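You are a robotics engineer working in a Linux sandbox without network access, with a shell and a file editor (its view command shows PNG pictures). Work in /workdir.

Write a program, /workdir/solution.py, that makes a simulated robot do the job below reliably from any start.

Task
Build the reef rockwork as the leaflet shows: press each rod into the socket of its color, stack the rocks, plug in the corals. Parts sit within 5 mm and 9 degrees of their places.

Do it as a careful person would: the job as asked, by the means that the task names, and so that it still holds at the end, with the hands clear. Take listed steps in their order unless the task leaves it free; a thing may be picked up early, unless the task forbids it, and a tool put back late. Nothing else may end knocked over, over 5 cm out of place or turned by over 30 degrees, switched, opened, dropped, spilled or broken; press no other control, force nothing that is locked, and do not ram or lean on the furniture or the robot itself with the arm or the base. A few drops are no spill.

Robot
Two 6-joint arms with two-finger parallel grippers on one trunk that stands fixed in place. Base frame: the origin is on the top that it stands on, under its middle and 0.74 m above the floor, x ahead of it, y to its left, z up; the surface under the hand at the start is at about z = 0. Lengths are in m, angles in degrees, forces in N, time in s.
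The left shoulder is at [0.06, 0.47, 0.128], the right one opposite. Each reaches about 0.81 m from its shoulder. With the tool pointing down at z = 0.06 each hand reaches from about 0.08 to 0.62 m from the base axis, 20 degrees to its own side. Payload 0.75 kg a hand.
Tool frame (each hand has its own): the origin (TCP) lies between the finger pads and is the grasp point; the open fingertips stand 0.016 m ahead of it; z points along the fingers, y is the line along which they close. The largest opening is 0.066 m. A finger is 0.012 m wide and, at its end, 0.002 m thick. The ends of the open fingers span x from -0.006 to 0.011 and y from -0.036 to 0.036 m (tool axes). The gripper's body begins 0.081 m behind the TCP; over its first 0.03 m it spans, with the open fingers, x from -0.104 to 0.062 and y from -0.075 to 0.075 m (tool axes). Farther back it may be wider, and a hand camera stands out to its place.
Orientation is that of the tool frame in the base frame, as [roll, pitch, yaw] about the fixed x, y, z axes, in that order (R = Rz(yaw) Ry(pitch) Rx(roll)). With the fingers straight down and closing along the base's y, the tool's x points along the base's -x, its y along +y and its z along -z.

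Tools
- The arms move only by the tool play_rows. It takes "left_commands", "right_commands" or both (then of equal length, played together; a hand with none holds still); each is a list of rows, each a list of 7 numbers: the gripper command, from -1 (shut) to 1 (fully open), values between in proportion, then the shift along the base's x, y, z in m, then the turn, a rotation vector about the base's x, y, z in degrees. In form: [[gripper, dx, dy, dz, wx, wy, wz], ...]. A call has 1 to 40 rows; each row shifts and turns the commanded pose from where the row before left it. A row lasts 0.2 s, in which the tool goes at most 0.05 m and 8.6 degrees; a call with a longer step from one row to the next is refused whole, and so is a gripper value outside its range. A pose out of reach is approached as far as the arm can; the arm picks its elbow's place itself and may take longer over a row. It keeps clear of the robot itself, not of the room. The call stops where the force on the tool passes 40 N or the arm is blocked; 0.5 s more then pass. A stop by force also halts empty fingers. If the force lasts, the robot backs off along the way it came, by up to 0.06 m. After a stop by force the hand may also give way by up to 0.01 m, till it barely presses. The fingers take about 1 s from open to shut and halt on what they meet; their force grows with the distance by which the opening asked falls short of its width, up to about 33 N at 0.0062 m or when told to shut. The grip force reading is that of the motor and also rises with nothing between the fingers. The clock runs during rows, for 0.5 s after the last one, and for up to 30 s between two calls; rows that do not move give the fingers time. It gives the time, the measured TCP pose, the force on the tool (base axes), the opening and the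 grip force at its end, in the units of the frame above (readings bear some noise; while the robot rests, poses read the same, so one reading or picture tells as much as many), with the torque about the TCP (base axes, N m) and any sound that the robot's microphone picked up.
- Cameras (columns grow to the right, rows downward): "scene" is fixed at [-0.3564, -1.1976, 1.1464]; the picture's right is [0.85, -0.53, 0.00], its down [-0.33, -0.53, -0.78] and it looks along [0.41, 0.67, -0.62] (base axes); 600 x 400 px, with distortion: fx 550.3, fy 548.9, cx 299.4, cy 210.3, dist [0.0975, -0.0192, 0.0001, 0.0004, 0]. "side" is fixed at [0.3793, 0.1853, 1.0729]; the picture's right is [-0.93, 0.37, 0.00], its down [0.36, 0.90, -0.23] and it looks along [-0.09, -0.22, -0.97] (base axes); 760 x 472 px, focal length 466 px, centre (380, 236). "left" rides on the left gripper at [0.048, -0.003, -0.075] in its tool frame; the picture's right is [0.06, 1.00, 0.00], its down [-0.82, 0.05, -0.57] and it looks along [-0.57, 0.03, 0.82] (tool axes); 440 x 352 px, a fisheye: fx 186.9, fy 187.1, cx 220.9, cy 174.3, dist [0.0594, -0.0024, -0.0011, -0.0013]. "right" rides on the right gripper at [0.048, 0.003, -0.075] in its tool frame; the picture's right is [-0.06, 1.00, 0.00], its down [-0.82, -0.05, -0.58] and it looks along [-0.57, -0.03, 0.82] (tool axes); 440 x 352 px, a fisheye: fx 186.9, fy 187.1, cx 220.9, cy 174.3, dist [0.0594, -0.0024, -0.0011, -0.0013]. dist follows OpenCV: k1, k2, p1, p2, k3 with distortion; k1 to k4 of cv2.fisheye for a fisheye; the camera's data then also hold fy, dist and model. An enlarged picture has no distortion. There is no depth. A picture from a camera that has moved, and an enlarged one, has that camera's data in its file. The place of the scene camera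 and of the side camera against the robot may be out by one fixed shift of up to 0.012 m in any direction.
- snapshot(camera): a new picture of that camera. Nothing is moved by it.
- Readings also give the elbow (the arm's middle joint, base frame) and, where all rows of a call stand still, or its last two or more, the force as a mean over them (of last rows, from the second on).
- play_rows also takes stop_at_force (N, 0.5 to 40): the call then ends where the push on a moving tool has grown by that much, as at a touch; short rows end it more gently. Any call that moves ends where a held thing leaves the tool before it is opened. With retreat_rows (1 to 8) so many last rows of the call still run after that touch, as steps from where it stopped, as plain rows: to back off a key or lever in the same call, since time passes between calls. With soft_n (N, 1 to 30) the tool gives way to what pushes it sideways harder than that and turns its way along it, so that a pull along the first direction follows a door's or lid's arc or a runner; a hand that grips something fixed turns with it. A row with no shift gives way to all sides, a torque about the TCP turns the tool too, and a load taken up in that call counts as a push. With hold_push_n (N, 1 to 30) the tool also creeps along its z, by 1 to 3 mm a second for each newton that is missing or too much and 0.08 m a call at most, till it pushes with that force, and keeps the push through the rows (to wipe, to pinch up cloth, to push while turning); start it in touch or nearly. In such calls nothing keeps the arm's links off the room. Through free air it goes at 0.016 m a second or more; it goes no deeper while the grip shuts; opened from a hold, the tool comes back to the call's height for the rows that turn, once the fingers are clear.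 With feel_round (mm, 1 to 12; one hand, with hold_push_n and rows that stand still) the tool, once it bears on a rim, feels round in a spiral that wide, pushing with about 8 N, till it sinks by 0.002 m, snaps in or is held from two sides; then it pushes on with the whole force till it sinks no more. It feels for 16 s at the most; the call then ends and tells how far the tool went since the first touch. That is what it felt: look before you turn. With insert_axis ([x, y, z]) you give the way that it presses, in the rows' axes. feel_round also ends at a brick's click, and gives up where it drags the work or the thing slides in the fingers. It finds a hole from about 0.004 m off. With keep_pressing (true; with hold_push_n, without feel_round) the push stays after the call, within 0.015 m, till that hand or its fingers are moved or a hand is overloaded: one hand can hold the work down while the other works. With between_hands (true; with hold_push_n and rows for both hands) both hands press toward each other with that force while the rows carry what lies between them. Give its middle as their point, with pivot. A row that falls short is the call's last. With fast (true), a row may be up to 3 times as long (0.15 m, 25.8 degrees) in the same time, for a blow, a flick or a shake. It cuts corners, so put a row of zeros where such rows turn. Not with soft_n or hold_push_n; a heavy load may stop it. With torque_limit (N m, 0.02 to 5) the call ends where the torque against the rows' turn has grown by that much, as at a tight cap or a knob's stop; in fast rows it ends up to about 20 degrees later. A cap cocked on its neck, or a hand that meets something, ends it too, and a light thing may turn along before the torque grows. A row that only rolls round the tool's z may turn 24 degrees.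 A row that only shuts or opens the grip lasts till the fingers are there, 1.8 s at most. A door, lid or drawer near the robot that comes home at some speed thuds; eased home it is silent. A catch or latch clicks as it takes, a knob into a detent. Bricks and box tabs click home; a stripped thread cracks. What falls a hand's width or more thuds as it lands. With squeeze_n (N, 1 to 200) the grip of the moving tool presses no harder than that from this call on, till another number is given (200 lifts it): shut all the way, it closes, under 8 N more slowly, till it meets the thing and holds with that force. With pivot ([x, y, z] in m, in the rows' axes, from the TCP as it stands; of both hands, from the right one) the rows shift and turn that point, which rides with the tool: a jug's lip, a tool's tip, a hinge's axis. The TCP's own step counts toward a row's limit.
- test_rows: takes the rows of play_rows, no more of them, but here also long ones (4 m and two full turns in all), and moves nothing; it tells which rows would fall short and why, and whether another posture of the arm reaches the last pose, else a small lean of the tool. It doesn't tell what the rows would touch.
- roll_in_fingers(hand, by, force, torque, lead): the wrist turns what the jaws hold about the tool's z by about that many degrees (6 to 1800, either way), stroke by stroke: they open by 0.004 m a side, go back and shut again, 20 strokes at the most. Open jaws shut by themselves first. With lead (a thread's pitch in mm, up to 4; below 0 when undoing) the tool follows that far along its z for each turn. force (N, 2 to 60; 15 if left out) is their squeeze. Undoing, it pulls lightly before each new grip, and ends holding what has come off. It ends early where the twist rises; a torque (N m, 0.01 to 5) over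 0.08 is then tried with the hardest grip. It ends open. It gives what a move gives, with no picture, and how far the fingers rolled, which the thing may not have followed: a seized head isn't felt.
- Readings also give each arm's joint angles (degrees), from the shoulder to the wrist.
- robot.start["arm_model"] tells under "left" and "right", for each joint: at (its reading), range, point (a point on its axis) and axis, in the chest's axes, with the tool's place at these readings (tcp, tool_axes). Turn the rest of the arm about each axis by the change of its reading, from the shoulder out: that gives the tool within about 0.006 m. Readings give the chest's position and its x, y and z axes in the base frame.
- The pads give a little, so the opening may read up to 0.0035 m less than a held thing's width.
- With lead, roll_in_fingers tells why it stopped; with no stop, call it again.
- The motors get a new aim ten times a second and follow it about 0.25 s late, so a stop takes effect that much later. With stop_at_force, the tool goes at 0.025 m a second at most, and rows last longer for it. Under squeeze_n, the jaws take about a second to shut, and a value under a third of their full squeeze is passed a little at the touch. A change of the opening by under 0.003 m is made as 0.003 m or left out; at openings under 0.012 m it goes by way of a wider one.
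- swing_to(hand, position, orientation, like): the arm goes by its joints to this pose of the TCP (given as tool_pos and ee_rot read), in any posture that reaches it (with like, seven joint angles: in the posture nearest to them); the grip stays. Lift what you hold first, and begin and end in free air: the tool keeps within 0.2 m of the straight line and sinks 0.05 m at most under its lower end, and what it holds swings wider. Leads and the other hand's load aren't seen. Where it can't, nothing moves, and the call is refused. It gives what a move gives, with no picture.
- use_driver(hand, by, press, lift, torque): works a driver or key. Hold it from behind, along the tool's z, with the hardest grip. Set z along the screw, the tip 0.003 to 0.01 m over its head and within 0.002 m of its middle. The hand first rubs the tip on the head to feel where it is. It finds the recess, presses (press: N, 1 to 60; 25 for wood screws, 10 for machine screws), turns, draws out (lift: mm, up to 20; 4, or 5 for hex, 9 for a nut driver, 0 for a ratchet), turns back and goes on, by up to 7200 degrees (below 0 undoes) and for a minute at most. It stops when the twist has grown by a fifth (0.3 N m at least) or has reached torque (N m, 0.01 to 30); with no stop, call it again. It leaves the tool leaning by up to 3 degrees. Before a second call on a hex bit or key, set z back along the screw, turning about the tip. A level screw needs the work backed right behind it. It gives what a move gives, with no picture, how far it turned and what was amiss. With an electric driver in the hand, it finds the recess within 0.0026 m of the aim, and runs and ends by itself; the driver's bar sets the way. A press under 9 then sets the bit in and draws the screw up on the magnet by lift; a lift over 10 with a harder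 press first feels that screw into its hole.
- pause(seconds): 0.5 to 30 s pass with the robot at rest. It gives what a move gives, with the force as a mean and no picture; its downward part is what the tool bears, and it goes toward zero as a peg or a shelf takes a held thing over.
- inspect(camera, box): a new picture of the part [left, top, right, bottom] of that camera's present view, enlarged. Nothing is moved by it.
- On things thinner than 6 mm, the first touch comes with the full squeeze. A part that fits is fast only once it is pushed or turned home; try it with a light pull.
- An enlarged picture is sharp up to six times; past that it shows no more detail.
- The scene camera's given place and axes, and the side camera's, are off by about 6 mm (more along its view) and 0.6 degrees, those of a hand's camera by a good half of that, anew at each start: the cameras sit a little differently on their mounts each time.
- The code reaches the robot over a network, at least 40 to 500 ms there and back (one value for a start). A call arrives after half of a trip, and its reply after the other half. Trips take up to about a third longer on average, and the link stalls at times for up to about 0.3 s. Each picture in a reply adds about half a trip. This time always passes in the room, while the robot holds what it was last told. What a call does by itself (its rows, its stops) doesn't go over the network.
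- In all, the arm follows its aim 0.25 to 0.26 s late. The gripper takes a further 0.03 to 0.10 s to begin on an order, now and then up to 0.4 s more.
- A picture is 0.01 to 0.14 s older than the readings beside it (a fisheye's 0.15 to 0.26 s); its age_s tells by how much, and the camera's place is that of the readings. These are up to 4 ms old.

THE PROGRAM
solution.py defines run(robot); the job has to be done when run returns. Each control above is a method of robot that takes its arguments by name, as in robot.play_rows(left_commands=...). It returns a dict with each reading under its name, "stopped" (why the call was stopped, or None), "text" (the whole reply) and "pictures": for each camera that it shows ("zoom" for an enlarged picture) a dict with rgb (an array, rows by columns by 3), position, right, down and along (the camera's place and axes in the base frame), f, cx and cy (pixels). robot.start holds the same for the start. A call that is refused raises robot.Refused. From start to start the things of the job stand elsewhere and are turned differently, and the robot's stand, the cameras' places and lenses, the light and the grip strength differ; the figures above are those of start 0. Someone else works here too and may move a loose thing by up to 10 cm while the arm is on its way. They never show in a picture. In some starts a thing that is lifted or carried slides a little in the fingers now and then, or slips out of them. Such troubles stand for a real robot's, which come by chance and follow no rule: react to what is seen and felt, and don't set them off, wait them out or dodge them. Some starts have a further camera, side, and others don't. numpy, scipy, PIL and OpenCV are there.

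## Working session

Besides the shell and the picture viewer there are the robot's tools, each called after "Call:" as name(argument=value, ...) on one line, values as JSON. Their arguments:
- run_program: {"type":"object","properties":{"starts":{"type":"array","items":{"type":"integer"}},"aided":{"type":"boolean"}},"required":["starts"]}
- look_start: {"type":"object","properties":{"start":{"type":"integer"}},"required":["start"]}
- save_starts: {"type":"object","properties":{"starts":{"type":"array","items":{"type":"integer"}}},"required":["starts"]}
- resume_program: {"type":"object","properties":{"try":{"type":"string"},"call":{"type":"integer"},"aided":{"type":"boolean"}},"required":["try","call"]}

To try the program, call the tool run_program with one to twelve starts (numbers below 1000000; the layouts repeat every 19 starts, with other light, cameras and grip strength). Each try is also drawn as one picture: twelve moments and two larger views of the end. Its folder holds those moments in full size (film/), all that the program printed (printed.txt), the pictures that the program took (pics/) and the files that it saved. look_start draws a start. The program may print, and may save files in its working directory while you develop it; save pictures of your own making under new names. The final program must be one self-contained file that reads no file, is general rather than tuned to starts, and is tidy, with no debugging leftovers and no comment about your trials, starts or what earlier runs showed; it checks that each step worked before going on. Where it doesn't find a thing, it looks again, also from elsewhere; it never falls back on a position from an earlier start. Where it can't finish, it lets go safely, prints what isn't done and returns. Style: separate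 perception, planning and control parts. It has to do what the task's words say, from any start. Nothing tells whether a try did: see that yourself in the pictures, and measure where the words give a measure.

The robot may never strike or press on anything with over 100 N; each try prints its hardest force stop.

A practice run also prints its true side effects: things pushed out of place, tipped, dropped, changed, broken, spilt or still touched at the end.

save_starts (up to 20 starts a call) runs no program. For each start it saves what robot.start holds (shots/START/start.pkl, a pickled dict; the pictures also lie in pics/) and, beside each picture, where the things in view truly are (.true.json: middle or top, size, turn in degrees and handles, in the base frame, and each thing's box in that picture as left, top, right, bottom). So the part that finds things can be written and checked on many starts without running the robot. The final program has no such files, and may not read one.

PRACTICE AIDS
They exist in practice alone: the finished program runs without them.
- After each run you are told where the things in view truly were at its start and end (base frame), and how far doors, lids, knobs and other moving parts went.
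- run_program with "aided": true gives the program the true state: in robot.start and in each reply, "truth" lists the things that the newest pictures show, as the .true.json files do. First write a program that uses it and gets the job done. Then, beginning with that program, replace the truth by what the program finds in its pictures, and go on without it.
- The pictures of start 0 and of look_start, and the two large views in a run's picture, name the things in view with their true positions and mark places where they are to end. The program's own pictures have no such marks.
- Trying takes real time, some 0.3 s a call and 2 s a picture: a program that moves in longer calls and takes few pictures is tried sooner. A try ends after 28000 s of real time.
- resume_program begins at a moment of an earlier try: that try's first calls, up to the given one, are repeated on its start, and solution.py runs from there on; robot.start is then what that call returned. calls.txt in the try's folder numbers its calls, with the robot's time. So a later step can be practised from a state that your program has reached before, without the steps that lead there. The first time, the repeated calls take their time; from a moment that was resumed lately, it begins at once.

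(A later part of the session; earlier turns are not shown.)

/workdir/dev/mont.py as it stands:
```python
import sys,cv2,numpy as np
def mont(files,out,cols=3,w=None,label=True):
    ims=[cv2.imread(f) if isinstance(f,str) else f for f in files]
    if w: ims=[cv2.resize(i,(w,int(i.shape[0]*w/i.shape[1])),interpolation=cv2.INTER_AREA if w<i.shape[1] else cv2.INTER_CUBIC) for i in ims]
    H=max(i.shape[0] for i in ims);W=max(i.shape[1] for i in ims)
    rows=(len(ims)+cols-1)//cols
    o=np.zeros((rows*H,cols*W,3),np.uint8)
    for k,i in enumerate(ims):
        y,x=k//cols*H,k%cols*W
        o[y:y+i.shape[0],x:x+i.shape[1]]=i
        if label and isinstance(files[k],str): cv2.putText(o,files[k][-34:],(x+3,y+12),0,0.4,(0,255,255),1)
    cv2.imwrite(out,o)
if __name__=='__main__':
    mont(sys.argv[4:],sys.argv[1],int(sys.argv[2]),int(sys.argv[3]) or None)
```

```bash
cd /workdir; cat runs/004*/printed.txt | cut -c1-900; ls runs/004*
```

```text
/workdir/runs/004_start16 True 2
[0.2664, 0.3788, 0.2894] [179.5, -0.8, 180.0]
[0, 0, 0, 0, 0, 0] 1 -> 0.8 [0.2663, 0.379, 0.2894] [179.5, -0.9, 180.0] [0.4, 0.4, -0.4] [23.9, -23.4, 0.0, 101.4, -0.1, 103.0, 23.8] None
[0, 0, 0, 0, 0, 0] 1 -> 1.6 [0.2663, 0.379, 0.2894] [179.5, -0.9, 180.0] [-1.3, 0.2, -0.7] [23.9, -23.4, 0.0, 101.4, -0.1, 103.0, 23.8] None
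[0, 0, 0, 0, 0, 0] 1 -> 2.4 [0.2663, 0.379, 0.2895] [179.5, -0.9, 180.0] [0.4, 0.1, 0.5] [23.9, -23.4, 0.0, 101.4, -0.1, 103.0, 23.8] None
[0, 0, 0, 0, 0, 0] 10 -> 4.9 [0.2662, 0.3789, 0.2895] [179.5, -0.9, 180.0] [0.3, -1.4, -0.5] [23.9, -23.4, 0.0, 101.4, -0.1, 103.0, 23.8] None
[0.001, 0.0, 0.0, 0.0, 0.0, 0.0] 1 -> 5.7 [0.2663, 0.3789, 0.2895] [179.5, -0.9, 180.0] [-1.1, 0.8, -1.2] [23.9, -23.4, 0.0, 101.4, -0.1, 103.0, 23.8] None
[0.001, 0.0, 0.0, 0.0, 0.0, 0.0] 1 -> 6.5 [0.267, 0.3786, 0.2886] [179.4, -1.1, 180.0] [-1.9, 1.2, -1.3] [23.9, -23.1, 0.0, 101.4, -0.1, 103.0, 23.8] None
[0.001, 0.0, 0.0, 0.0, 0.0, 0.0] 1 -> 7.3 [0.2676, 0.3785, 0.2882] [179.4, -1.1, 180.0] [-1.3, 0.4, -0.5] [23.9, -23.0, 0.0, 101.3, -0.1, 102.9, 23.8] None
[0.001, 0.0, 0.0, 0.0, 0.0, 0.0] 1 -> 8.1 [0.2684, 0.3781, 0.2877] [179.3, -1.3, 180.0] [-2.2, 0.2, -2.2] [23.9, -22.8, 0.0, 101.3, -0.1, 102.9, 23.8] None
[0.001, 0.0, 0.0, 0.0, 0.0, 0.0] 1 -> 8.9 [0.2693, 0.3779, 0.288] [179.3, -1.2, -180.0] [-1.6, 0.5, -3.2] [23.9, -22.6, 0.0, 101.1, -0.1, 102.9, 23.8] None
[0.001, 0.0, 0.0, 0.0, 0.0, 0.0] 1 -> 9.7 [0.2701, 0.3787, 0.288] [179.3, -1.2, -180.0] [-2.1, 1.1, -2.0] [23.6, -22.5, 0.0, 101.1, -0.1, 102.9, 23.5] None
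[-0.001, 0.0, 0.0, 0.0, 0.0, 0.0] 1 -> 10.5 [0.2702, 0.3787, 0.2881] [179.3, -1.2, -180.0] [-1.1, 0.3, -2.3] [23.6, -22.5, 0.0, 101.1, -0.1, 102.9, 23.5] None
[-0.001, 0.0, 0.0, 0.0, 0.0, 0.0] 1 -> 11.3 [0.2703, 0.3787, 0.2881] [179.3, -1.2, -180.0] [-1.1, 0.6, -0.4] [23.6, -22.5, 0.0, 101.0, -0.1, 102.9, 23.5] None
[-0.001, 0.0, 0.0, 0.0, 0.0, 0.0] 1 -> 12.1 [0.2703, 0.3787, 0.2882] [179.3, -1.2, -180.0] [1.4, 0.6, 0.7] [23.6, -22.5, 0.0, 101.0, -0.1, 102.9, 23.5] None
[-0.001, 0.0, 0.0, 0.0, 0.0, 0.0] 1 -> 12.9 [0.2703, 0.3787, 0.2882] [179.3, -1.2, -180.0] [1.3, -0.2, 0.5] [23.6, -22.6, 0.0, 101.0, -0.1, 102.9, 23.5] None
[-0.001, 0.0, 0.0, 0.0, 0.0, 0.0] 1 -> 13.7 [0.2698, 0.379, 0.2886] [179.4, -1.0, -180.0] [2.3, 0.0, 1.0] [23.6, -22.7, 0.0, 101.0, -0.1, 102.9, 23.5] None
[-0.001, 0.0, 0.0, 0.0, 0.0, 0.0] 1 -> 14.5 [0.2695, 0.3791, 0.2889] [179.4, -1.0, -180.0] [2.6, -0.6, 2.1] [23.6, -22.8, 0.0, 101.1, -0.1, 102.9, 23.5] None
[0.0, 0.001, 0.0, 0.0, 0.0, 0.0] 1 -> 15.2 [0.269, 0.3791, 0.2894] [179.5, -0.9, -180.0] [1.8, -1.4, 1.1] [23.6, -22.9, 0.0, 101.1, -0.1, 102.9, 23.6] None
[0.0, 0.001, 0.0, 0.0, 0.0, 0.0] 1 -> 16.0 [0.269, 0.3792, 0.2894] [179.4, -0.9, -180.0] [2.4, -0.6, 2.5] [23.6, -22.9, 0.0, 101.1, -0.1, 102.9, 23.6] None
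[0.0, 0.001, 0.0, 0.0, 0.0, 0.0] 1 -> 16.8 [0.2688, 0.3793, 0.2893] [179.4, -0.9, -180.0] [1.3, -1.4, 0.7] [23.6, -22.9, 0.0, 101.1, -0.1, 103.0, 23.6] None
[0.0, 0.001, 0.0, 0.0, 0.0, 0.0] 1 -> 17.6 [0.269, 0.3812, 0.2899] [179.5, -0.9, 179.9] [2.4, -1.5, 1.9] [23.2, -23.1, 0.0, 101.1, -0.1, 103.0, 23.1] None
[0.0, 0.001, 0.0, 0.0, 0.0, 0.0] 1 -> 18.4 [0.268, 0.3817, 0.2898] [179.5, -0.9, 179.9] [2.3, -2.1, 2.1] [23.1, -23.3, 0.0, 101.3, -0.1, 103.0, 23.0] None
[0.0, 0.001, 0.0, 0.0, 0.0, 0.0] 1 -> 19.2 [0.2683, 0.3825, 0.2897] [179.5, -0.9, 179.9] [1.9, -1.7, 1.8] [22.9, -23.3, 0.0, 101.3, -0.1, 103.0, 22.7] None
[0.0, -0.001, 0.0, 0.0, 0.0, 0.0] 1 -> 20.0 [0.2682, 0.3825, 0.2896] [179.4, -0.9, 179.9] [1.0, 0.1, 1.3] [22.9, -23.3, 0.0, 101.4, -0.1, 103.0, 22.7] None
[0.0, -0.001, 0.0, 0.0, 0.0, 0.0] 1 -> 20.8 [0.2682, 0.3826, 0.2895] [179.4, -0.9, 179.9] [1.6, 0.1, 0.3] [22.9, -23.3, 0.0, 101.4, -0.1, 103.0, 22.7] None
[0.0, -0.001, 0.0, 0.0, 0.0, 0.0] 1 -> 21.6 [0.2681, 0.3826, 0.2895] [179.4, -0.9, 179.9] [1.2, -0.2, 1.0] [22.9, -23.3, 0.0, 101.4, -0.1, 103.0, 22.7] None
[0.0, -0.001, 0.0, 0.0, 0.0, 0.0] 1 -> 22.4 [0.2677, 0.3818, 0.2894] [179.4, -0.9, -180.0] [0.6, 0.7, -0.1] [23.2, -23.3, 0.0, 101.4, -0.1, 103.0, 23.1] None
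[0.0, -0.001, 0.0, 0.0, 0.0, 0.0] 1 -> 23.2 [0.2677, 0.3817, 0.2894] [179.4, -0.9, -180.0] [0.8, 0.0, -0.2] [23.2, -23.3, 0.0, 101.4, -0.1, 103.0, 23.1] None
[0.0, -0.001, 0.0, 0.0, 0.0, 0.0] 1 -> 24.0 [0.2674, 0.3804, 0.2894] [179.4, -0.9, -180.0] [1.2, 0.5, 0.5] [23.5, -23.3, 0.0, 101.4, -0.1, 103.0, 23.4] None
[0.0, 0.0, 0.001, 0.0, 0.0, 0.0] 1 -> 24.8 [0.2666, 0.3806, 0.2892] [179.4, -1.0, -180.0] [0.0, 0.3, -1.3] [23.6, -23.3, 0.0, 101.4, -0.1, 103.2, 23.5] None
[0.0, 0.0, 0.001, 0.0, 0.0, 0.0] 1 -> 25.6 [0.2659, 0.3805, 0.2894] [179.3, -1.2, -180.0] [-1.0, 0.7, -2.1] [23.6, -23.3, 0.0, 101.4, -0.1, 103.4, 23.6] None
[0.0, 0.0, 0.001, 0.0, 0.0, 0.0] 1 -> 26.4 [0.2656, 0.3804, 0.2906] [179.3, -1.3, -180.0] [-1.9, 2.1, -1.6] [23.6, -23.3, 0.0, 101.2, -0.2, 103.6, 23.6] None
[0.0, 0.0, 0.001, 0.0, 0.0, 0.0] 1 -> 27.2 [0.2654, 0.3808, 0.2915] [179.3, -1.3, -180.0] [-2.0, 2.3, -2.0] [23.7, -23.3, 0.0, 101.0, -0.2, 103.8, 23.6] None
[0.0, 0.0, 0.001, 0.0, 0.0, 0.0] 1 -> 28.0 [0.2654, 0.3806, 0.2924] [179.3, -1.2, 180.0] [-1.6, 2.0, -3.1] [23.7, -23.3, 0.0, 100.8, -0.2, 103.9, 23.6] None
[0.0, 0.0, 0.001, 0.0, 0.0, 0.0] 1 -> 28.8 [0.2662, 0.3801, 0.2937] [179.3, -1.2, 180.0] [-1.6, 1.3, -3.3] [23.7, -23.1, 0.0, 100.4, -0.2, 104.1, 23.6] None
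[0.0, 0.0, -0.001, 0.0, 0.0, 0.0] 1 -> 29.6 [0.2662, 0.3801, 0.2938] [179.3, -1.2, 180.0] [-0.3, 1.4, -1.1] [23.7, -23.1, 0.0, 100.4, -0.2, 104.1, 23.6] None
[0.0, 0.0, -0.001, 0.0, 0.0, 0.0] 1 -> 30.4 [0.2671, 0.3798, 0.2938] [179.4, -0.9, -180.0] [-0.1, -0.2, 0.7] [23.7, -23.1, 0.0, 100.4, -0.2, 103.8, 23.6] None
[0.0, 0.0, -0.001, 0.0, 0.0, 0.0] 1 -> 31.2 [0.2675, 0.3793, 0.2937] [179.5, -0.8, -180.0] [2.2, 0.7, 1.5] [23.8, -23.1, 0.0, 100.4, -0.2, 103.7, 23.7] None
[0.0, 0.0, -0.001, 0.0, 0.0, 0.0] 1 -> 32.0 [0.2675, 0.3793, 0.2935] [179.5, -0.8, -180.0] [1.9, 1.1, 2.3] [23.8, -23.1, 0.0, 100.5, -0.2, 103.6, 23.7] None
[0.0, 0.0, -0.001, 0.0, 0.0, 0.0] 1 -> 32.8 [0.2678, 0.3791, 0.2923] [179.5, -0.7, 180.0] [1.4, -0.6, 2.7] [23.8, -23.1, 0.0, 100.7, -0.2, 103.4, 23.7] None
[0.0, 0.0, -0.001, 0.0, 0.0, 0.0] 1 -> 33.5 [0.268, 0.3791, 0.2912] [179.5, -0.8, 180.0] [0.9, -0.4, 2.7] [23.8, -23.1, 0.0, 100.9, -0.2, 103.2, 23.7] None
[0.05, 0.0, 0.0, 0.0, 0.0, 0.0] 5 -> 35.1 [0.3131, 0.3782, 0.2864] [179.3, -1.5, 180.0] [-2.6, 0.9, -2.1] [20.1, -15.1, 0.0, 94.9, -0.2, 101.8, 20.0] None
[0, 0, 0, 0, 0, 0] 3 -> 36.4 [0.3134, 0.3782, 0.2867] [179.3, -1.4, 180.0] [-2.7, 0.2, -2.1] [20.1, -15.0, 0.0, 94.8, -0.2, 101.8, 20.0] None
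[-0.05, 0.0, 0.0, 0.0, 0.0, 0.0] 5 -> 38.0 [0.2695, 0.3793, 0.2899] [179.5, -0.8, 180.0] [2.7, -0.1, 1.3] [23.6, -22.9, 0.0, 101.0, -0.2, 102.9, 23.5] None
[0, 0, 0, 0, 0, 0] 3 -> 39.2 [0.2693, 0.3794, 0.2897] [179.4, -0.8, 180.0] [3.4, -1.4, 1.1] [23.6, -22.9, 0.0, 101.0, -0.2, 102.9, 23.5] None
[0.0, 0.05, 0.0, 0.0, 0.0, 0.0] 5 -> 40.8 [0.2678, 0.427, 0.2914] [179.6, -0.8, 179.9] [2.1, -1.7, 2.7] [11.9, -25.8, 0.0, 102.9, -0.2, 103.8, 11.7] None
[0, 0, 0, 0, 0, 0] 3 -> 42.0 [0.2676, 0.4271, 0.2912] [179.6, -0.8, 179.9] [1.6, -0.9, 2.4] [11.9, -25.9, 0.0, 103.0, -0.2, 103.8, 11.7] None
[0.0, -0.05, 0.0, 0.0, 0.0, 0.0] 5 -> 43.6 [0.2639, 0.3812, 0.287] [179.2, -1.3, -180.0] [-2.2, 2.2, -1.9] [23.6, -23.7, 0.0, 102.2, -0.2, 103.1, 23.5] None
[0, 0, 0, 0, 0, 0] 3 -> 44.8 [0.2641, 0.381, 0.2873] [179.2, -1.3, -180.0] [-2.0, 1.4, -1.4] [23.6, -23.7, 0.0, 102.1, -0.2, 103.1, 23.6] None
[0.0, 0.0, 0.05, 0.0, 0.0, 0.0] 5 -> 46.3 [0.2668, 0.3802, 0.338] [179.3, -1.1, 180.0] [-2.2, 1.7, -3.1] [23.6, -20.6, 0.0, 89.5, -0.2, 112.5, 23.6] None
[0, 0, 0, 0, 0, 0] 3 -> 47.5 [0.2668, 0.3802, 0.3385] [179.3, -1.1, 180.0] [-1.7, 1.8, -3.2] [23.6, -20.5, 0.0, 89.3, -0.2, 112.6, 23.6] None
[0.0, 0.0, -0.05, 0.0, 0.0, 0.0] 5 -> 49.1 [0.2685, 0.3787, 0.2908] [179.3, -1.0, -180.0] [1.7, -1.0, 2.3] [23.8, -22.8, 0.0, 100.7, -0.2, 103.4, 23.8] None
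[0, 0, 0, 0, 0, 0] 3 -> 50.3 [0.2684, 0.3787, 0.2905] [179.3, -1.0, -180.0] [1.9, -0.5, 2.7] [23.8, -22.9, 0.0, 100.8, -0.2, 103.3, 23.8] None
[0, 0, 0, 1, 0, 0] 1 -> 51.1 [0.2681, 0.3788, 0.2904] [178.7, -0.8, -180.0] [1.3, -0.8, 0.6] [24.4, -22.9, 0.0, 100.8, -0.8, 103.3, 24.2] None
[0, 0, 0, 1, 0, 0] 1 -> 51.9 [0.2678, 0.3792, 0.2905] [178.0, -0.6, -180.0] [1.5, 0.8, 1.2] [25.0, -22.9, 0.0, 100.9, -1.6, 103.5, 24.6] None
[0, 0, 0, 1, 0, 0] 1 -> 52.7 [0.2665, 0.3803, 0.2903] [176.6, -0.7, -180.0] [-1.2, 0.6, -0.7] [25.9, -22.8, 0.0, 100.9, -2.8, 104.1, 25.2] None
[0, 0, 0, 1, 0, 0] 1 -> 53.5 [0.2661, 0.3805, 0.2903] [175.9, -0.6, 180.0] [-1.7, 1.2, -0.5] [26.5, -22.7, 0.0, 100.9, -3.5, 104.3, 25.7] None
[0, 0, 0, -1, 0, 0] 1 -> 54.3 [0.2657, 0.3791, 0.29] [176.3, -0.7, 179.9] [-1.7, -0.5, -1.0] [26.5, -22.7, 0.0, 100.8, -3.1, 104.2, 25.7] None
[0, 0, 0, -1, 0, 0] 1 -> 55.1 [0.2672, 0.3782, 0.2897] [177.3, -0.7, 179.8] [1.0, -0.4, 1.5] [25.7, -22.7, 0.0, 100.8, -2.1, 103.7, 25.0] None
[0, 0, 0, -1, 0, 0] 1 -> 55.9 [0.2679, 0.3778, 0.2898] [178.2, -0.9, 179.9] [0.8, -0.6, 1.1] [25.0, -22.7, 0.0, 100.9, -1.3, 103.4, 24.5] None
[0, 0, 0, -1, 0, 0] 1 -> 56.7 [0.2681, 0.3773, 0.2903] [179.3, -1.0, 179.7] [1.6, -1.9, 2.1] [24.2, -22.9, 0.0, 100.9, -0.2, 103.2, 23.8] None
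[0, 0, 0, 0, 1, 0] 1 -> 57.5 [0.2677, 0.3781, 0.2903] [179.6, -1.2, 179.8] [0.5, -1.6, 0.2] [23.8, -22.9, 0.0, 100.9, 0.1, 103.3, 23.6] None
[0, 0, 0, 0, 1, 0] 1 -> 58.3 [0.2655, 0.3782, 0.2886] [179.4, -2.6, 179.9] [-1.9, 0.0, -1.5] [23.6, -22.5, 0.0, 100.9, 0.6, 104.3, 23.5] None
[0, 0, 0, 0, 1, 0] 1 -> 59.1 [0.2655, 0.3783, 0.287] [179.2, -4.0, 179.9] [-2.8, 1.2, -3.0] [23.2, -21.7, 0.0, 100.6, 0.9, 105.1, 23.3] None
[0, 0, 0, 0, 1, 0] 1 -> 59.9 [0.2648, 0.3783, 0.2874] [179.4, -5.1, 179.9] [-2.0, 0.3, -2.9] [22.9, -21.2, 0.0, 100.2, 1.5, 105.9, 23.0] None
[0, 0, 0, 0, -1, 0] 1 -> 60.6 [0.2672, 0.3782, 0.2876] [179.5, -4.3, 179.9] [0.6, -0.7, 1.1] [22.8, -21.2, 0.0, 100.2, 1.2, 105.2, 23.0] None
[0, 0, 0, 0, -1, 0] 1 -> 61.5 [0.2683, 0.3787, 0.2894] [179.7, -3.1, 179.9] [2.5, -0.2, 1.9] [22.9, -21.8, 0.0, 100.2, 1.0, 104.6, 23.0] None
[0, 0, 0, 0, -1, 0] 1 -> 62.2 [0.2689, 0.3783, 0.2901] [179.5, -2.2, 180.0] [2.3, -1.3, 2.4] [23.4, -22.1, 0.0, 100.4, 0.4, 104.0, 23.3] None
[0, 0, 0, 0, -1, 0] 1 -> 63.0 [0.2687, 0.3792, 0.2898] [179.7, -0.9, -180.0] [2.2, -0.2, 2.5] [23.5, -23.0, 0.0, 101.1, 0.1, 102.9, 23.4] None
[0, 0, 0, 0, 0, 1] 1 -> 63.9 [0.268, 0.3788, 0.2895] [179.6, -0.9, -179.0] [2.4, 0.2, 1.3] [23.7, -23.1, 0.0, 101.1, 0.0, 103.0, 24.6] None
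[0, 0, 0, 0, 0, 1] 1 -> 64.7 [0.2678, 0.379, 0.2895] [179.5, -1.0, -178.0] [1.1, 1.1, -0.1] [23.7, -23.1, 0.0, 101.2, 0.0, 103.0, 25.7] None
[0, 0, 0, 0, 0, 1] 1 -> 65.4 [0.2675, 0.3791, 0.2895] [179.4, -1.0, -177.0] [-0.3, -0.4, -0.4] [23.7, -23.1, 0.0, 101.2, 0.0, 103.1, 26.7] None
[0, 0, 0, 0, 0, 1] 1 -> 66.2 [0.2682, 0.3786, 0.2894] [179.6, -0.8, -176.2] [2.5, -1.1, 2.1] [23.7, -23.1, 0.0, 101.2, 0.0, 102.9, 27.5] None
[0, 0, 0, 0, 0, -1] 1 -> 67.0 [0.2678, 0.379, 0.2893] [179.5, -0.9, -176.5] [0.2, -0.3, -0.1] [23.7, -23.1, 0.0, 101.2, 0.0, 103.0, 27.2] None
[0, 0, 0, 0, 0, -1] 1 -> 67.8 [0.2676, 0.3791, 0.2893] [179.4, -1.0, -177.5] [0.1, 0.3, -0.1] [23.7, -23.1, 0.0, 101.2, -0.1, 103.1, 26.2] None
[0, 0, 0, 0, 0, -1] 1 -> 68.6 [0.2684, 0.3786, 0.2893] [179.6, -0.8, -178.8] [1.6, -1.5, 2.3] [23.8, -23.1, 0.0, 101.2, -0.1, 102.8, 24.9] None
[0, 0, 0, 0, 0, -1] 1 -> 69.4 [0.2684, 0.3787, 0.2892] [179.5, -0.7, -179.4] [1.6, -0.4, 0.7] [23.7, -23.1, 0.0, 101.2, -0.1, 102.8, 24.3] None
{'stopped': None, 'text': 'left hand would fall short: row 1, 2 (row 1: the arm is stretched; short by 0.101 m and 0.0 degrees; no clear posture reaches the last pose from here)', 'left hand would fall short': 'row 1, 2 (row 1: the arm is stretched; short by 0.101 m and 0.0 degrees; no clear posture reaches the last pose from here)', 'pictures': {}}
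calls.txt
film
film.png
log.pkl
pics
printed.txt
solution.py
```

```bash
cd /workdir
cat > dev/base.py <<'E'
import numpy as np, cv2, pickle
from scipy.spatial.transform import Rotation as Ro
def rotv(v): return Ro.from_rotvec(v).as_matrix()
def logr(R): return Ro.from_matrix(R).as_rotvec()
def Rz(a): return rotv([0,0,np.radians(a)])
def Ry(a): return rotv([0,np.radians(a),0])
def Rx(a): return rotv([np.radians(a),0,0])
DOWN=np.diag([-1.,1,-1])
def down(yaw=0,pitch=0,roll=0): return Rz(yaw)@Ry(-pitch)@Rx(roll)@DOWN
class Bot:
    def __init__(s,robot):
        s.r=robot; s.last=robot.start; s.g={'left':1,'right':1}; s.log=[]; s.truth=robot.start.get('truth')
    def pose(s,h): return np.array(s.last[h+'_tool_pos']),Ro.from_euler('xyz',s.last[h+'_ee_rot'],degrees=True).as_matrix()
    def play(s,h,rows,**k):
        r=s.r.play_rows(**{h+'_commands':[list(map(float,x)) for x in rows]},**k); s.last=r
        if r['stopped']: print('STOP',r['stopped'])
        return r
    def move(s,h,p,R,it=1,step=0.04,**k):
        for _ in range(it):
            p0,R0=s.pose(h); d=np.array(p)-p0; w=np.degrees(logr(R@R0.T))
            n=int(max(1,np.ceil(np.linalg.norm(d)/step),np.ceil(np.linalg.norm(w)/8)))
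            rows=[[s.g[h],*(d/n),*(w/n)]]*n
            for i in range(0,n,39): r=s.play(h,rows[i:i+39]+[[s.g[h],0,0,0,0,0,0]],**k)
        return r
    def grip(s,h,g,**k):
        s.g[h]=g; return s.play(h,[[g,0,0,0,0,0,0]],**k)
    def snap(s,c,tag=''):
        r=s.r.snapshot(camera=c); p=r['pictures'][c]; s.truth=r.get('truth'); s.log.append((tag,c,p,{k:v for k,v in s.last.items() if k not in('pictures','text')},s.truth)); return p
    def zoom(s,c,box,tag=''):
        r=s.r.inspect(camera=c,box=[int(b) for b in box]); p=r['pictures']['zoom']; s.truth=r.get('truth'); s.log.append((tag,c+'z',p,{k:v for k,v in s.last.items() if k not in('pictures','text')},s.truth)); return p
    def save(s): pickle.dump((s.r.start,s.log),open('log.pkl','wb'))
def project(pic,P,pose=None):
    c,R=pose if pose is not None else campose(pic)
    q=(np.atleast_2d(P)-c)@R
    m=pic.get('model')
    if m=='fisheye':
        r=np.hypot(q[:,0],q[:,1])+1e-12; t=np.arctan2(r,q[:,2]); k=pic['dist']
        td=t*(1+k[0]*t**2+k[1]*t**4+k[2]*t**6+k[3]*t**8); x=q[:,0]/r*td; y=q[:,1]/r*td
    else:
        x=q[:,0]/q[:,2]; y=q[:,1]/q[:,2]
        if m=='radial':
            k1,k2,p1,p2,k3=pic['dist']; r2=x*x+y*y; d=1+k1*r2+k2*r2**2+k3*r2**3
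            x,y=x*d+2*p1*x*y+p2*(r2+2*x*x),y*d+p1*(r2+2*y*y)+2*p2*x*y
    return np.c_[x*pic['f']+pic['cx'],y*pic.get('fy',pic['f'])+pic['cy']]
def campose(pic):
    R=np.c_[pic['right'],pic['down'],pic['along']]; u,_,v=np.linalg.svd(R)
    return np.array(pic['position'],float),u@v
def thing(tr,n): return next(t for t in tr if t['name']==n)
E
cat > solution.py <<'E'
import sys; sys.path.insert(0,'/workdir/dev')
from base import *
def run(robot):
    b=Bot(robot); T=robot.start['truth']; h='left'
    b.move(h,[0.36,0.166,0.25],down(0,22),2)
    p=b.snap(h,'leaf')
    for y in (0.166+0.15,0.166+0.05,0.166-0.05,0.166-0.15):
        b.move(h,[0.40,y,0.20],down(0,22),1)
        p=b.snap(h,'leaf')
        b.zoom(h,[160,50,280,170],'leaf'); b.zoom(h,[160,150,280,270],'leaf')
    b.move(h,[0.3,0.2,0.25],down(0,0),1)
    b.move(h,[0.3,0.45,0.25],down(0,0),1)
    b.save()
E
```

```text
(no output)
```

Call:
run_program(starts=[10], aided=true)

```text
start 10: the program ran to its end; ended at 25 s after 21 calls; force stops 0; side effects: none; picture: runs/005_start10/film.png
truly, at the start (base frame, m): rock base plate middle [0.244, 0.05, 0.009], turned -89.0 degrees; white rock middle [0.4, -0.047, 0.021], turned 76.0 degrees; beige rock middle [0.432, -0.229, 0.021], turned -180.0 degrees; purple rock middle [0.075, -0.229, 0.025], turned -126.0 degrees; pink rock middle [0.464, 0.437, 0.016], turned 18.0 degrees; grey rock middle [0.356, 0.451, 0.018], turned -21.0 degrees; long arch rock middle [0.351, 0.304, 0.015], turned -28.0 degrees; teal staghorn coral middle [0.295, -0.388, 0.028], turned -110.0 degrees; orange polyp coral middle [0.233, -0.373, 0.019], turned 28.0 degrees; green brain coral middle [0.117, -0.006, 0.022], turned 113.0 degrees; orange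 rod middle [0.113, 0.265, 0.06], turned -98.0 degrees; yellow rod middle [0.105, 0.21, 0.044], turned -98.0 degrees; green rod middle [0.121, 0.319, 0.051], turned -98.0 degrees; leaflet middle [0.569, 0.166, 0.133], turned -95.0 degrees; rod holder middle [0.113, 0.265, 0.014], turned -98.0 degrees; frag holder middle [0.33, -0.24, 0.014], turned -90.0 degrees
truly, at the end (base frame, m): rock base plate middle [0.244, 0.05, 0.009], turned -89.0 degrees; white rock middle [0.4, -0.047, 0.021], turned 76.0 degrees; beige rock middle [0.432, -0.229, 0.021], turned -180.0 degrees; purple rock middle [0.075, -0.229, 0.025], turned -126.0 degrees; pink rock middle [0.464, 0.437, 0.016], turned 18.0 degrees; grey rock middle [0.356, 0.451, 0.018], turned -21.0 degrees; long arch rock middle [0.351, 0.304, 0.015], turned -28.0 degrees; teal staghorn coral middle [0.295, -0.388, 0.028], turned -110.0 degrees; orange polyp coral middle [0.233, -0.373, 0.019], turned 28.0 degrees; green brain coral middle [0.117, -0.006, 0.022], turned 113.0 degrees; orange rod middle [0.113, 0.265, 0.06], turned -98.0 degrees; yellow rod middle [0.105, 0.21, 0.044], turned -98.0 degrees; green rod middle [0.121, 0.319, 0.051], turned -98.0 degrees; rod holder middle [0.113, 0.265, 0.014], turned -98.0 degrees; frag holder middle [0.33, -0.24, 0.014], turned -90.0 degrees; leaflet middle [0.569, 0.166, 0.133], turned -95.0 degrees
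```

```bash
cd /workdir; ls runs/005*/pics/*.png | tr '\n' ' '; python3 dev/mont.py dev/m.png 4 0 $(ls runs/005*/pics/0*.png | grep -v 000_ | tail -12)
```

```text
runs/005_start10/pics/000_left.png runs/005_start10/pics/000_right.png runs/005_start10/pics/000_scene.png runs/005_start10/pics/000_side.png runs/005_start10/pics/003_left.png runs/005_start10/pics/006_left.png runs/005_start10/pics/007_zoom.png runs/005_start10/pics/008_zoom.png runs/005_start10/pics/010_left.png runs/005_start10/pics/011_zoom.png runs/005_start10/pics/012_zoom.png runs/005_start10/pics/015_left.png runs/005_start10/pics/016_zoom.png runs/005_start10/pics/017_zoom.png runs/005_start10/pics/020_left.png runs/005_start10/pics/021_zoom.png runs/005_start10/pics/022_zoom.png 
```

View /workdir/dev/m.png

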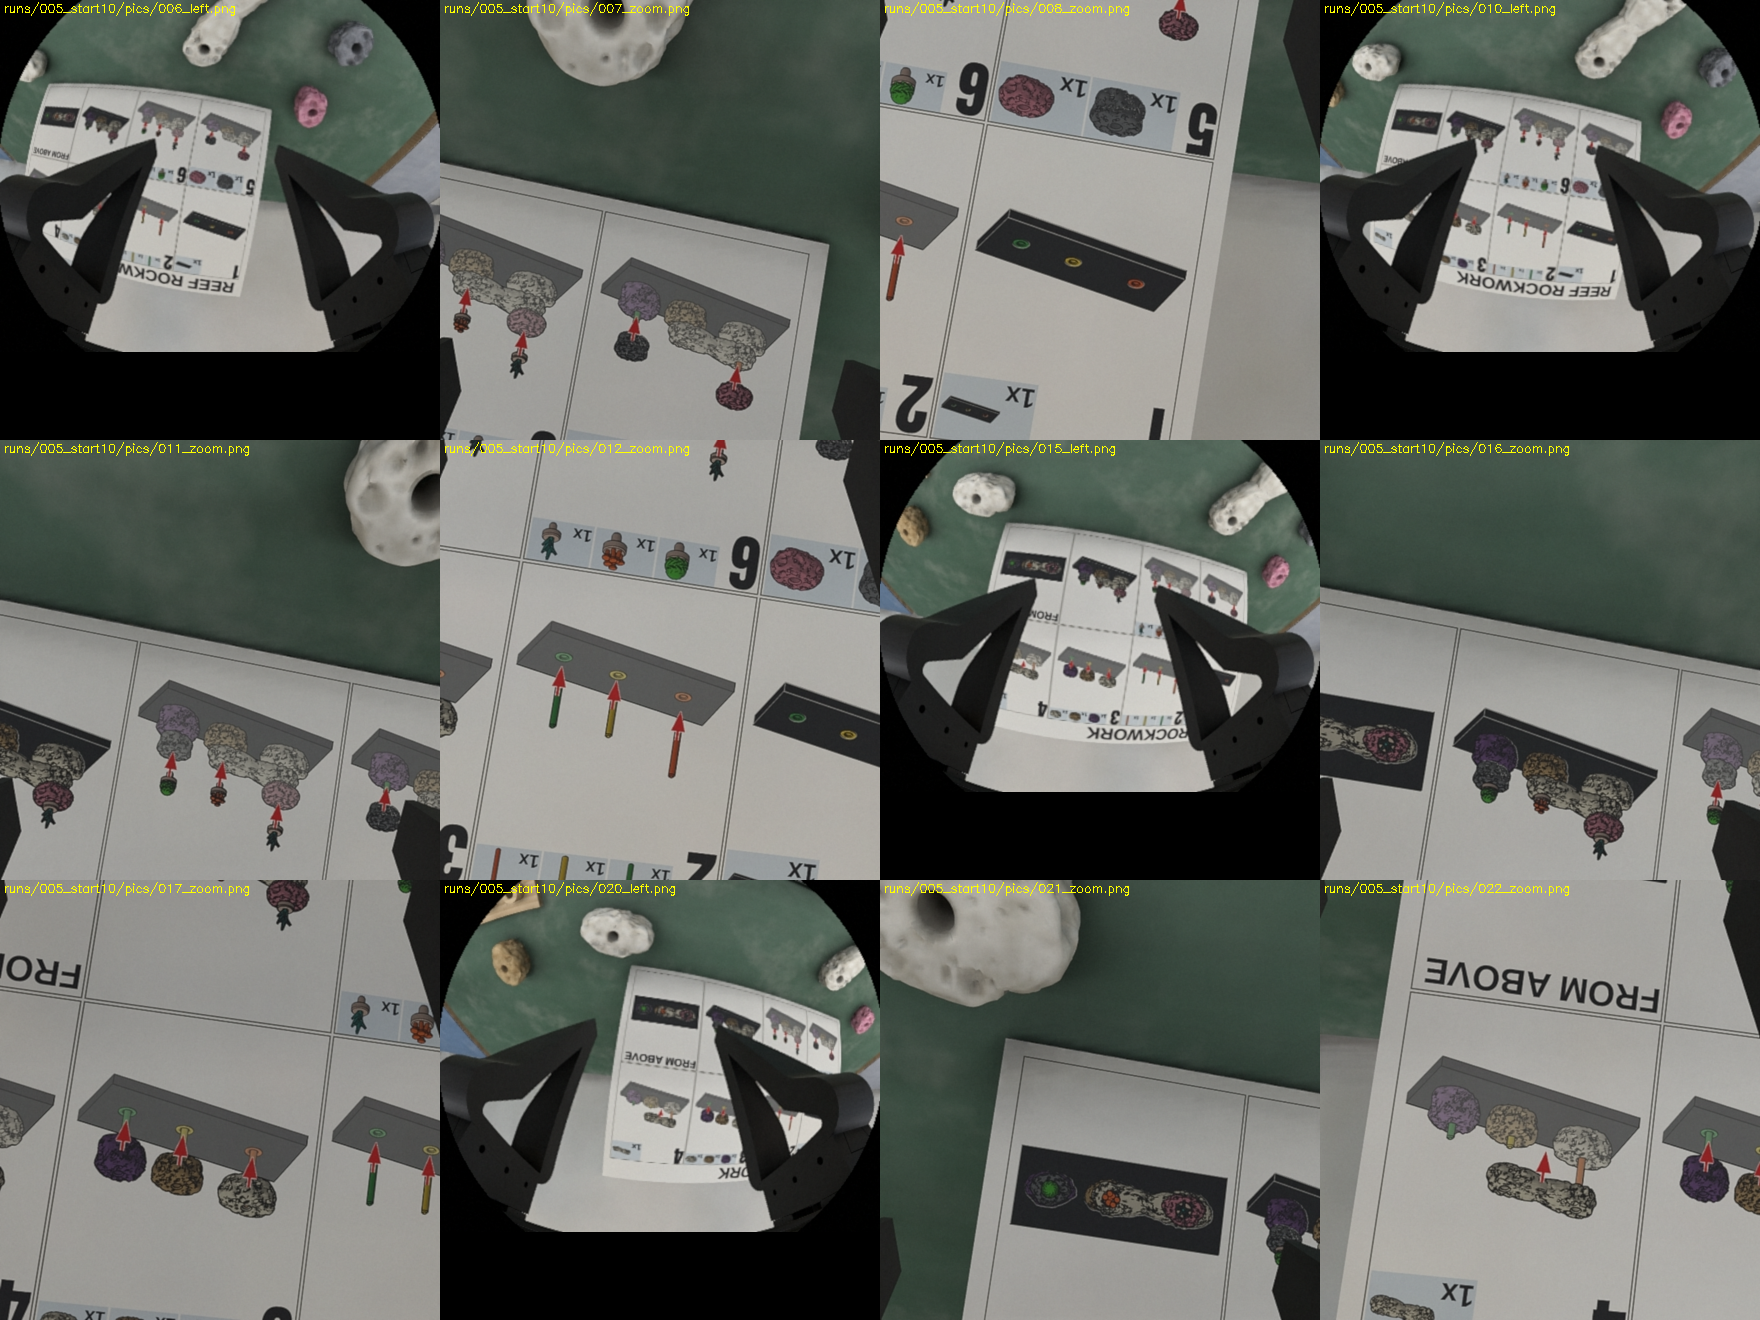

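```bash
cd /workdir; cat > solution.py <<'E'
import sys; sys.path.insert(0,'/workdir/dev')
from base import *
def zoom_on(b,h,P,rad,tag):
    p=b.snap(h,tag); u=project(p,P)[0]; d=np.linalg.norm(np.array(P)-p['position']); r=max(25,187*rad/d)
    return b.zoom(h,[max(0,u[0]-r),max(0,u[1]-r),min(440,u[0]+r),min(352,u[1]+r)],tag)
def run(robot):
    b=Bot(robot); T=robot.start['truth']; h='left'
    b.move(h,[0.40,0.016,0.20],down(0,22),2)
    b.snap(h); b.zoom(h,[185,105,265,160],'leaf')
    b.move(h,[0.40,0.116,0.20],down(0,22),2)
    b.snap(h); b.zoom(h,[180,100,265,170],'leaf')
    b.move(h,[0.3,0.2,0.25],down(0,0),1)
    for n,yaw in (('long arch rock',-28),('pink rock',18),('grey rock',-21),('orange rod',-98),('green brain coral',-70)):
        c=np.array(thing(T,n)['centre'])
        b.move(h,[c[0],c[1],0.2],down(yaw,0),1)
        b.move(h,c+[0,0,0.09 if 'rod' not in n else 0.11],down(yaw,0),2)
        zoom_on(b,h,c,{'l':0.1,'o':0.08}.get(n[0],0.05),n)
        b.move(h,[c[0],c[1],0.2],down(yaw,0),1)
    c=np.array([0.244,0.05,0.018])
    b.move(h,c+[0,0,0.07],down(-89,0),2); zoom_on(b,h,c,0.03,'socket')
    b.move(h,[0.3,0.3,0.25],down(0,0),1); b.move(h,[0.3,0.5,0.25],down(0,0),1)
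    h='right'
    for n,yaw in (('teal staghorn coral',60),('orange polyp coral',0),('purple rock',54),('beige rock',0),('white rock',76),('frag holder',90)):
        c=np.array(thing(T,n)['centre'])
        b.move(h,[c[0],c[1],0.2],down(yaw,0),1)
        b.move(h,c+[0,0,0.09],down(yaw,0),2)
        zoom_on(b,h,c,0.055,n)
        if 'teal' in n:
            b.move(h,c+[-0.02,-0.04,0.05],down(yaw,40),2); zoom_on(b,h,c,0.045,n)
        b.move(h,[c[0],c[1],0.2],down(yaw,0),1)
    b.save()
E
```

```text
(no output)
```

Call:
run_program(starts=[10], aided=true)

```text
start 10: the program ran to its end; ended at 124 s after 85 calls; force stops 0; side effects: none; picture: runs/006_start10/film.png
truly, at the start (base frame, m): rock base plate middle [0.244, 0.05, 0.009], turned -89.0 degrees; white rock middle [0.4, -0.047, 0.021], turned 76.0 degrees; beige rock middle [0.432, -0.229, 0.021], turned -180.0 degrees; purple rock middle [0.075, -0.229, 0.025], turned -126.0 degrees; pink rock middle [0.464, 0.437, 0.016], turned 18.0 degrees; grey rock middle [0.356, 0.451, 0.018], turned -21.0 degrees; long arch rock middle [0.351, 0.304, 0.015], turned -28.0 degrees; teal staghorn coral middle [0.295, -0.388, 0.028], turned -110.0 degrees; orange polyp coral middle [0.233, -0.373, 0.019], turned 28.0 degrees; green brain coral middle [0.117, -0.006, 0.022], turned 113.0 degrees; orange rod middle [0.113, 0.265, 0.06], turned -98.0 degrees; yellow rod middle [0.105, 0.21, 0.044], turned -98.0 degrees; green rod middle [0.121, 0.319, 0.051], turned -98.0 degrees; leaflet middle [0.569, 0.166, 0.133], turned -95.0 degrees; rod holder middle [0.113, 0.265, 0.014], turned -98.0 degrees; frag holder middle [0.33, -0.24, 0.014], turned -90.0 degrees
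truly, at the end (base frame, m): rock base plate middle [0.244, 0.05, 0.009], turned -89.0 degrees; white rock middle [0.4, -0.047, 0.021], turned 76.0 degrees; beige rock middle [0.432, -0.229, 0.021], turned -180.0 degrees; purple rock middle [0.075, -0.229, 0.025], turned -126.0 degrees; pink rock middle [0.464, 0.437, 0.016], turned 18.0 degrees; grey rock middle [0.356, 0.451, 0.018], turned -21.0 degrees; long arch rock middle [0.351, 0.304, 0.015], turned -28.0 degrees; teal staghorn coral middle [0.295, -0.388, 0.028], turned -110.0 degrees; orange polyp coral middle [0.233, -0.373, 0.019], turned 28.0 degrees; green brain coral middle [0.117, -0.006, 0.022], turned 113.0 degrees; orange rod middle [0.113, 0.265, 0.06], turned -98.0 degrees; yellow rod middle [0.105, 0.21, 0.044], turned -98.0 degrees; green rod middle [0.121, 0.319, 0.051], turned -98.0 degrees; frag holder middle [0.33, -0.24, 0.014], turned -90.0 degrees; rod holder middle [0.113, 0.265, 0.014], turned -98.0 degrees
```

```bash
cd /workdir; cat runs/006*/printed.txt; python3 dev/mont.py dev/m.png 4 0 $(ls runs/006*/pics/*zoom.png)
```

```text
(no output)
```

View /workdir/dev/m.png

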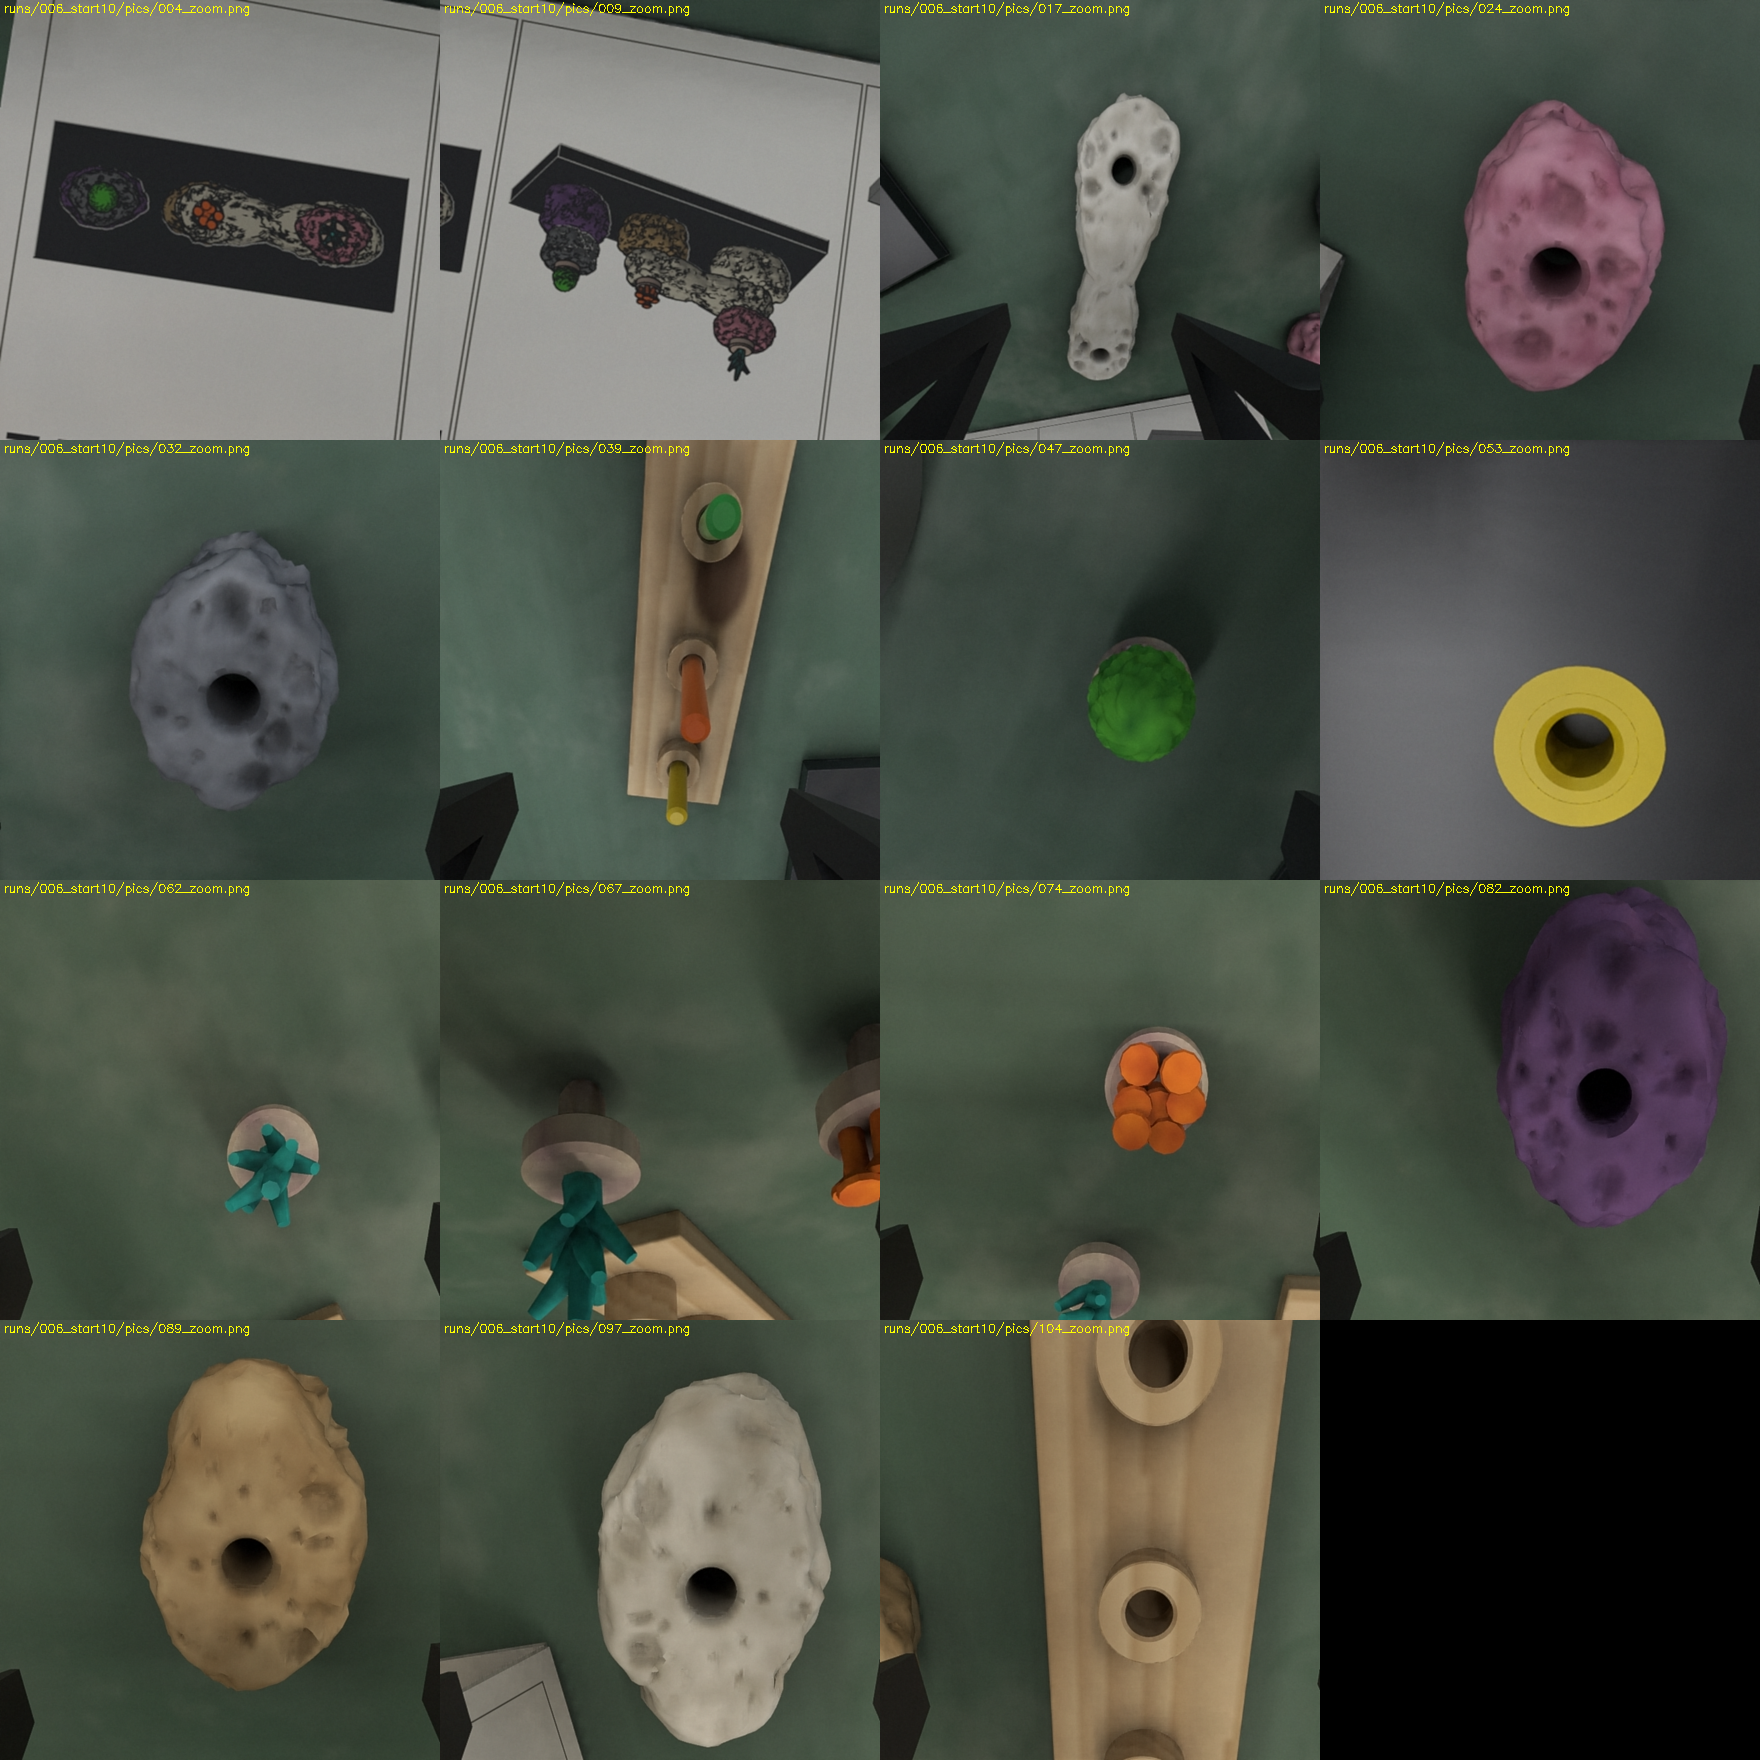

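```bash
cd /workdir
cat > solution.py <<'E'
import sys; sys.path.insert(0,'/workdir/dev')
from base import *
def run(robot):
    b=Bot(robot); T=robot.start['truth']; rng=np.random.default_rng(1)
    c=np.array(thing(T,'rock base plate')['centre'])
    for h,s in (('left',1),('right',-1)):
        o='right' if s>0 else 'left'
        b.move(o,[0.3,-s*0.5,0.25],down(),1)
        b.move(h,[0.28,s*0.2,0.25],down(),1)
        for i in range(26):
            yaw=-s*60+rng.uniform(-70,70); pitch=rng.uniform(-20,25); roll=rng.uniform(-15,15)
            if i<10: pitch=roll=0
            p=c+[rng.uniform(-0.04,0.06),s*rng.uniform(0.0,0.12)-(0.05 if s<0 else 0),rng.uniform(0.13,0.24)]
            b.move(h,p,down(yaw,pitch,roll),1); b.snap(h,'r')
        p=c+[0,s*0.06-(0.05 if s<0 else 0),0.16]; R=down(-s*70)
        for d,w in (([0.03,0,0],0),([-0.03,0,0],0),([0,0.03,0],0),([0,-0.03,0],0),([0,0,0.03],0),([0,0,-0.03],0),([0,0,0],15),([0,0,0],-15)):
            b.move(h,p+d,Rz(w)@R,1); b.move(h,p,R,1); b.snap(h,'b')
    b.save()
E
```

```text
(no output)
```

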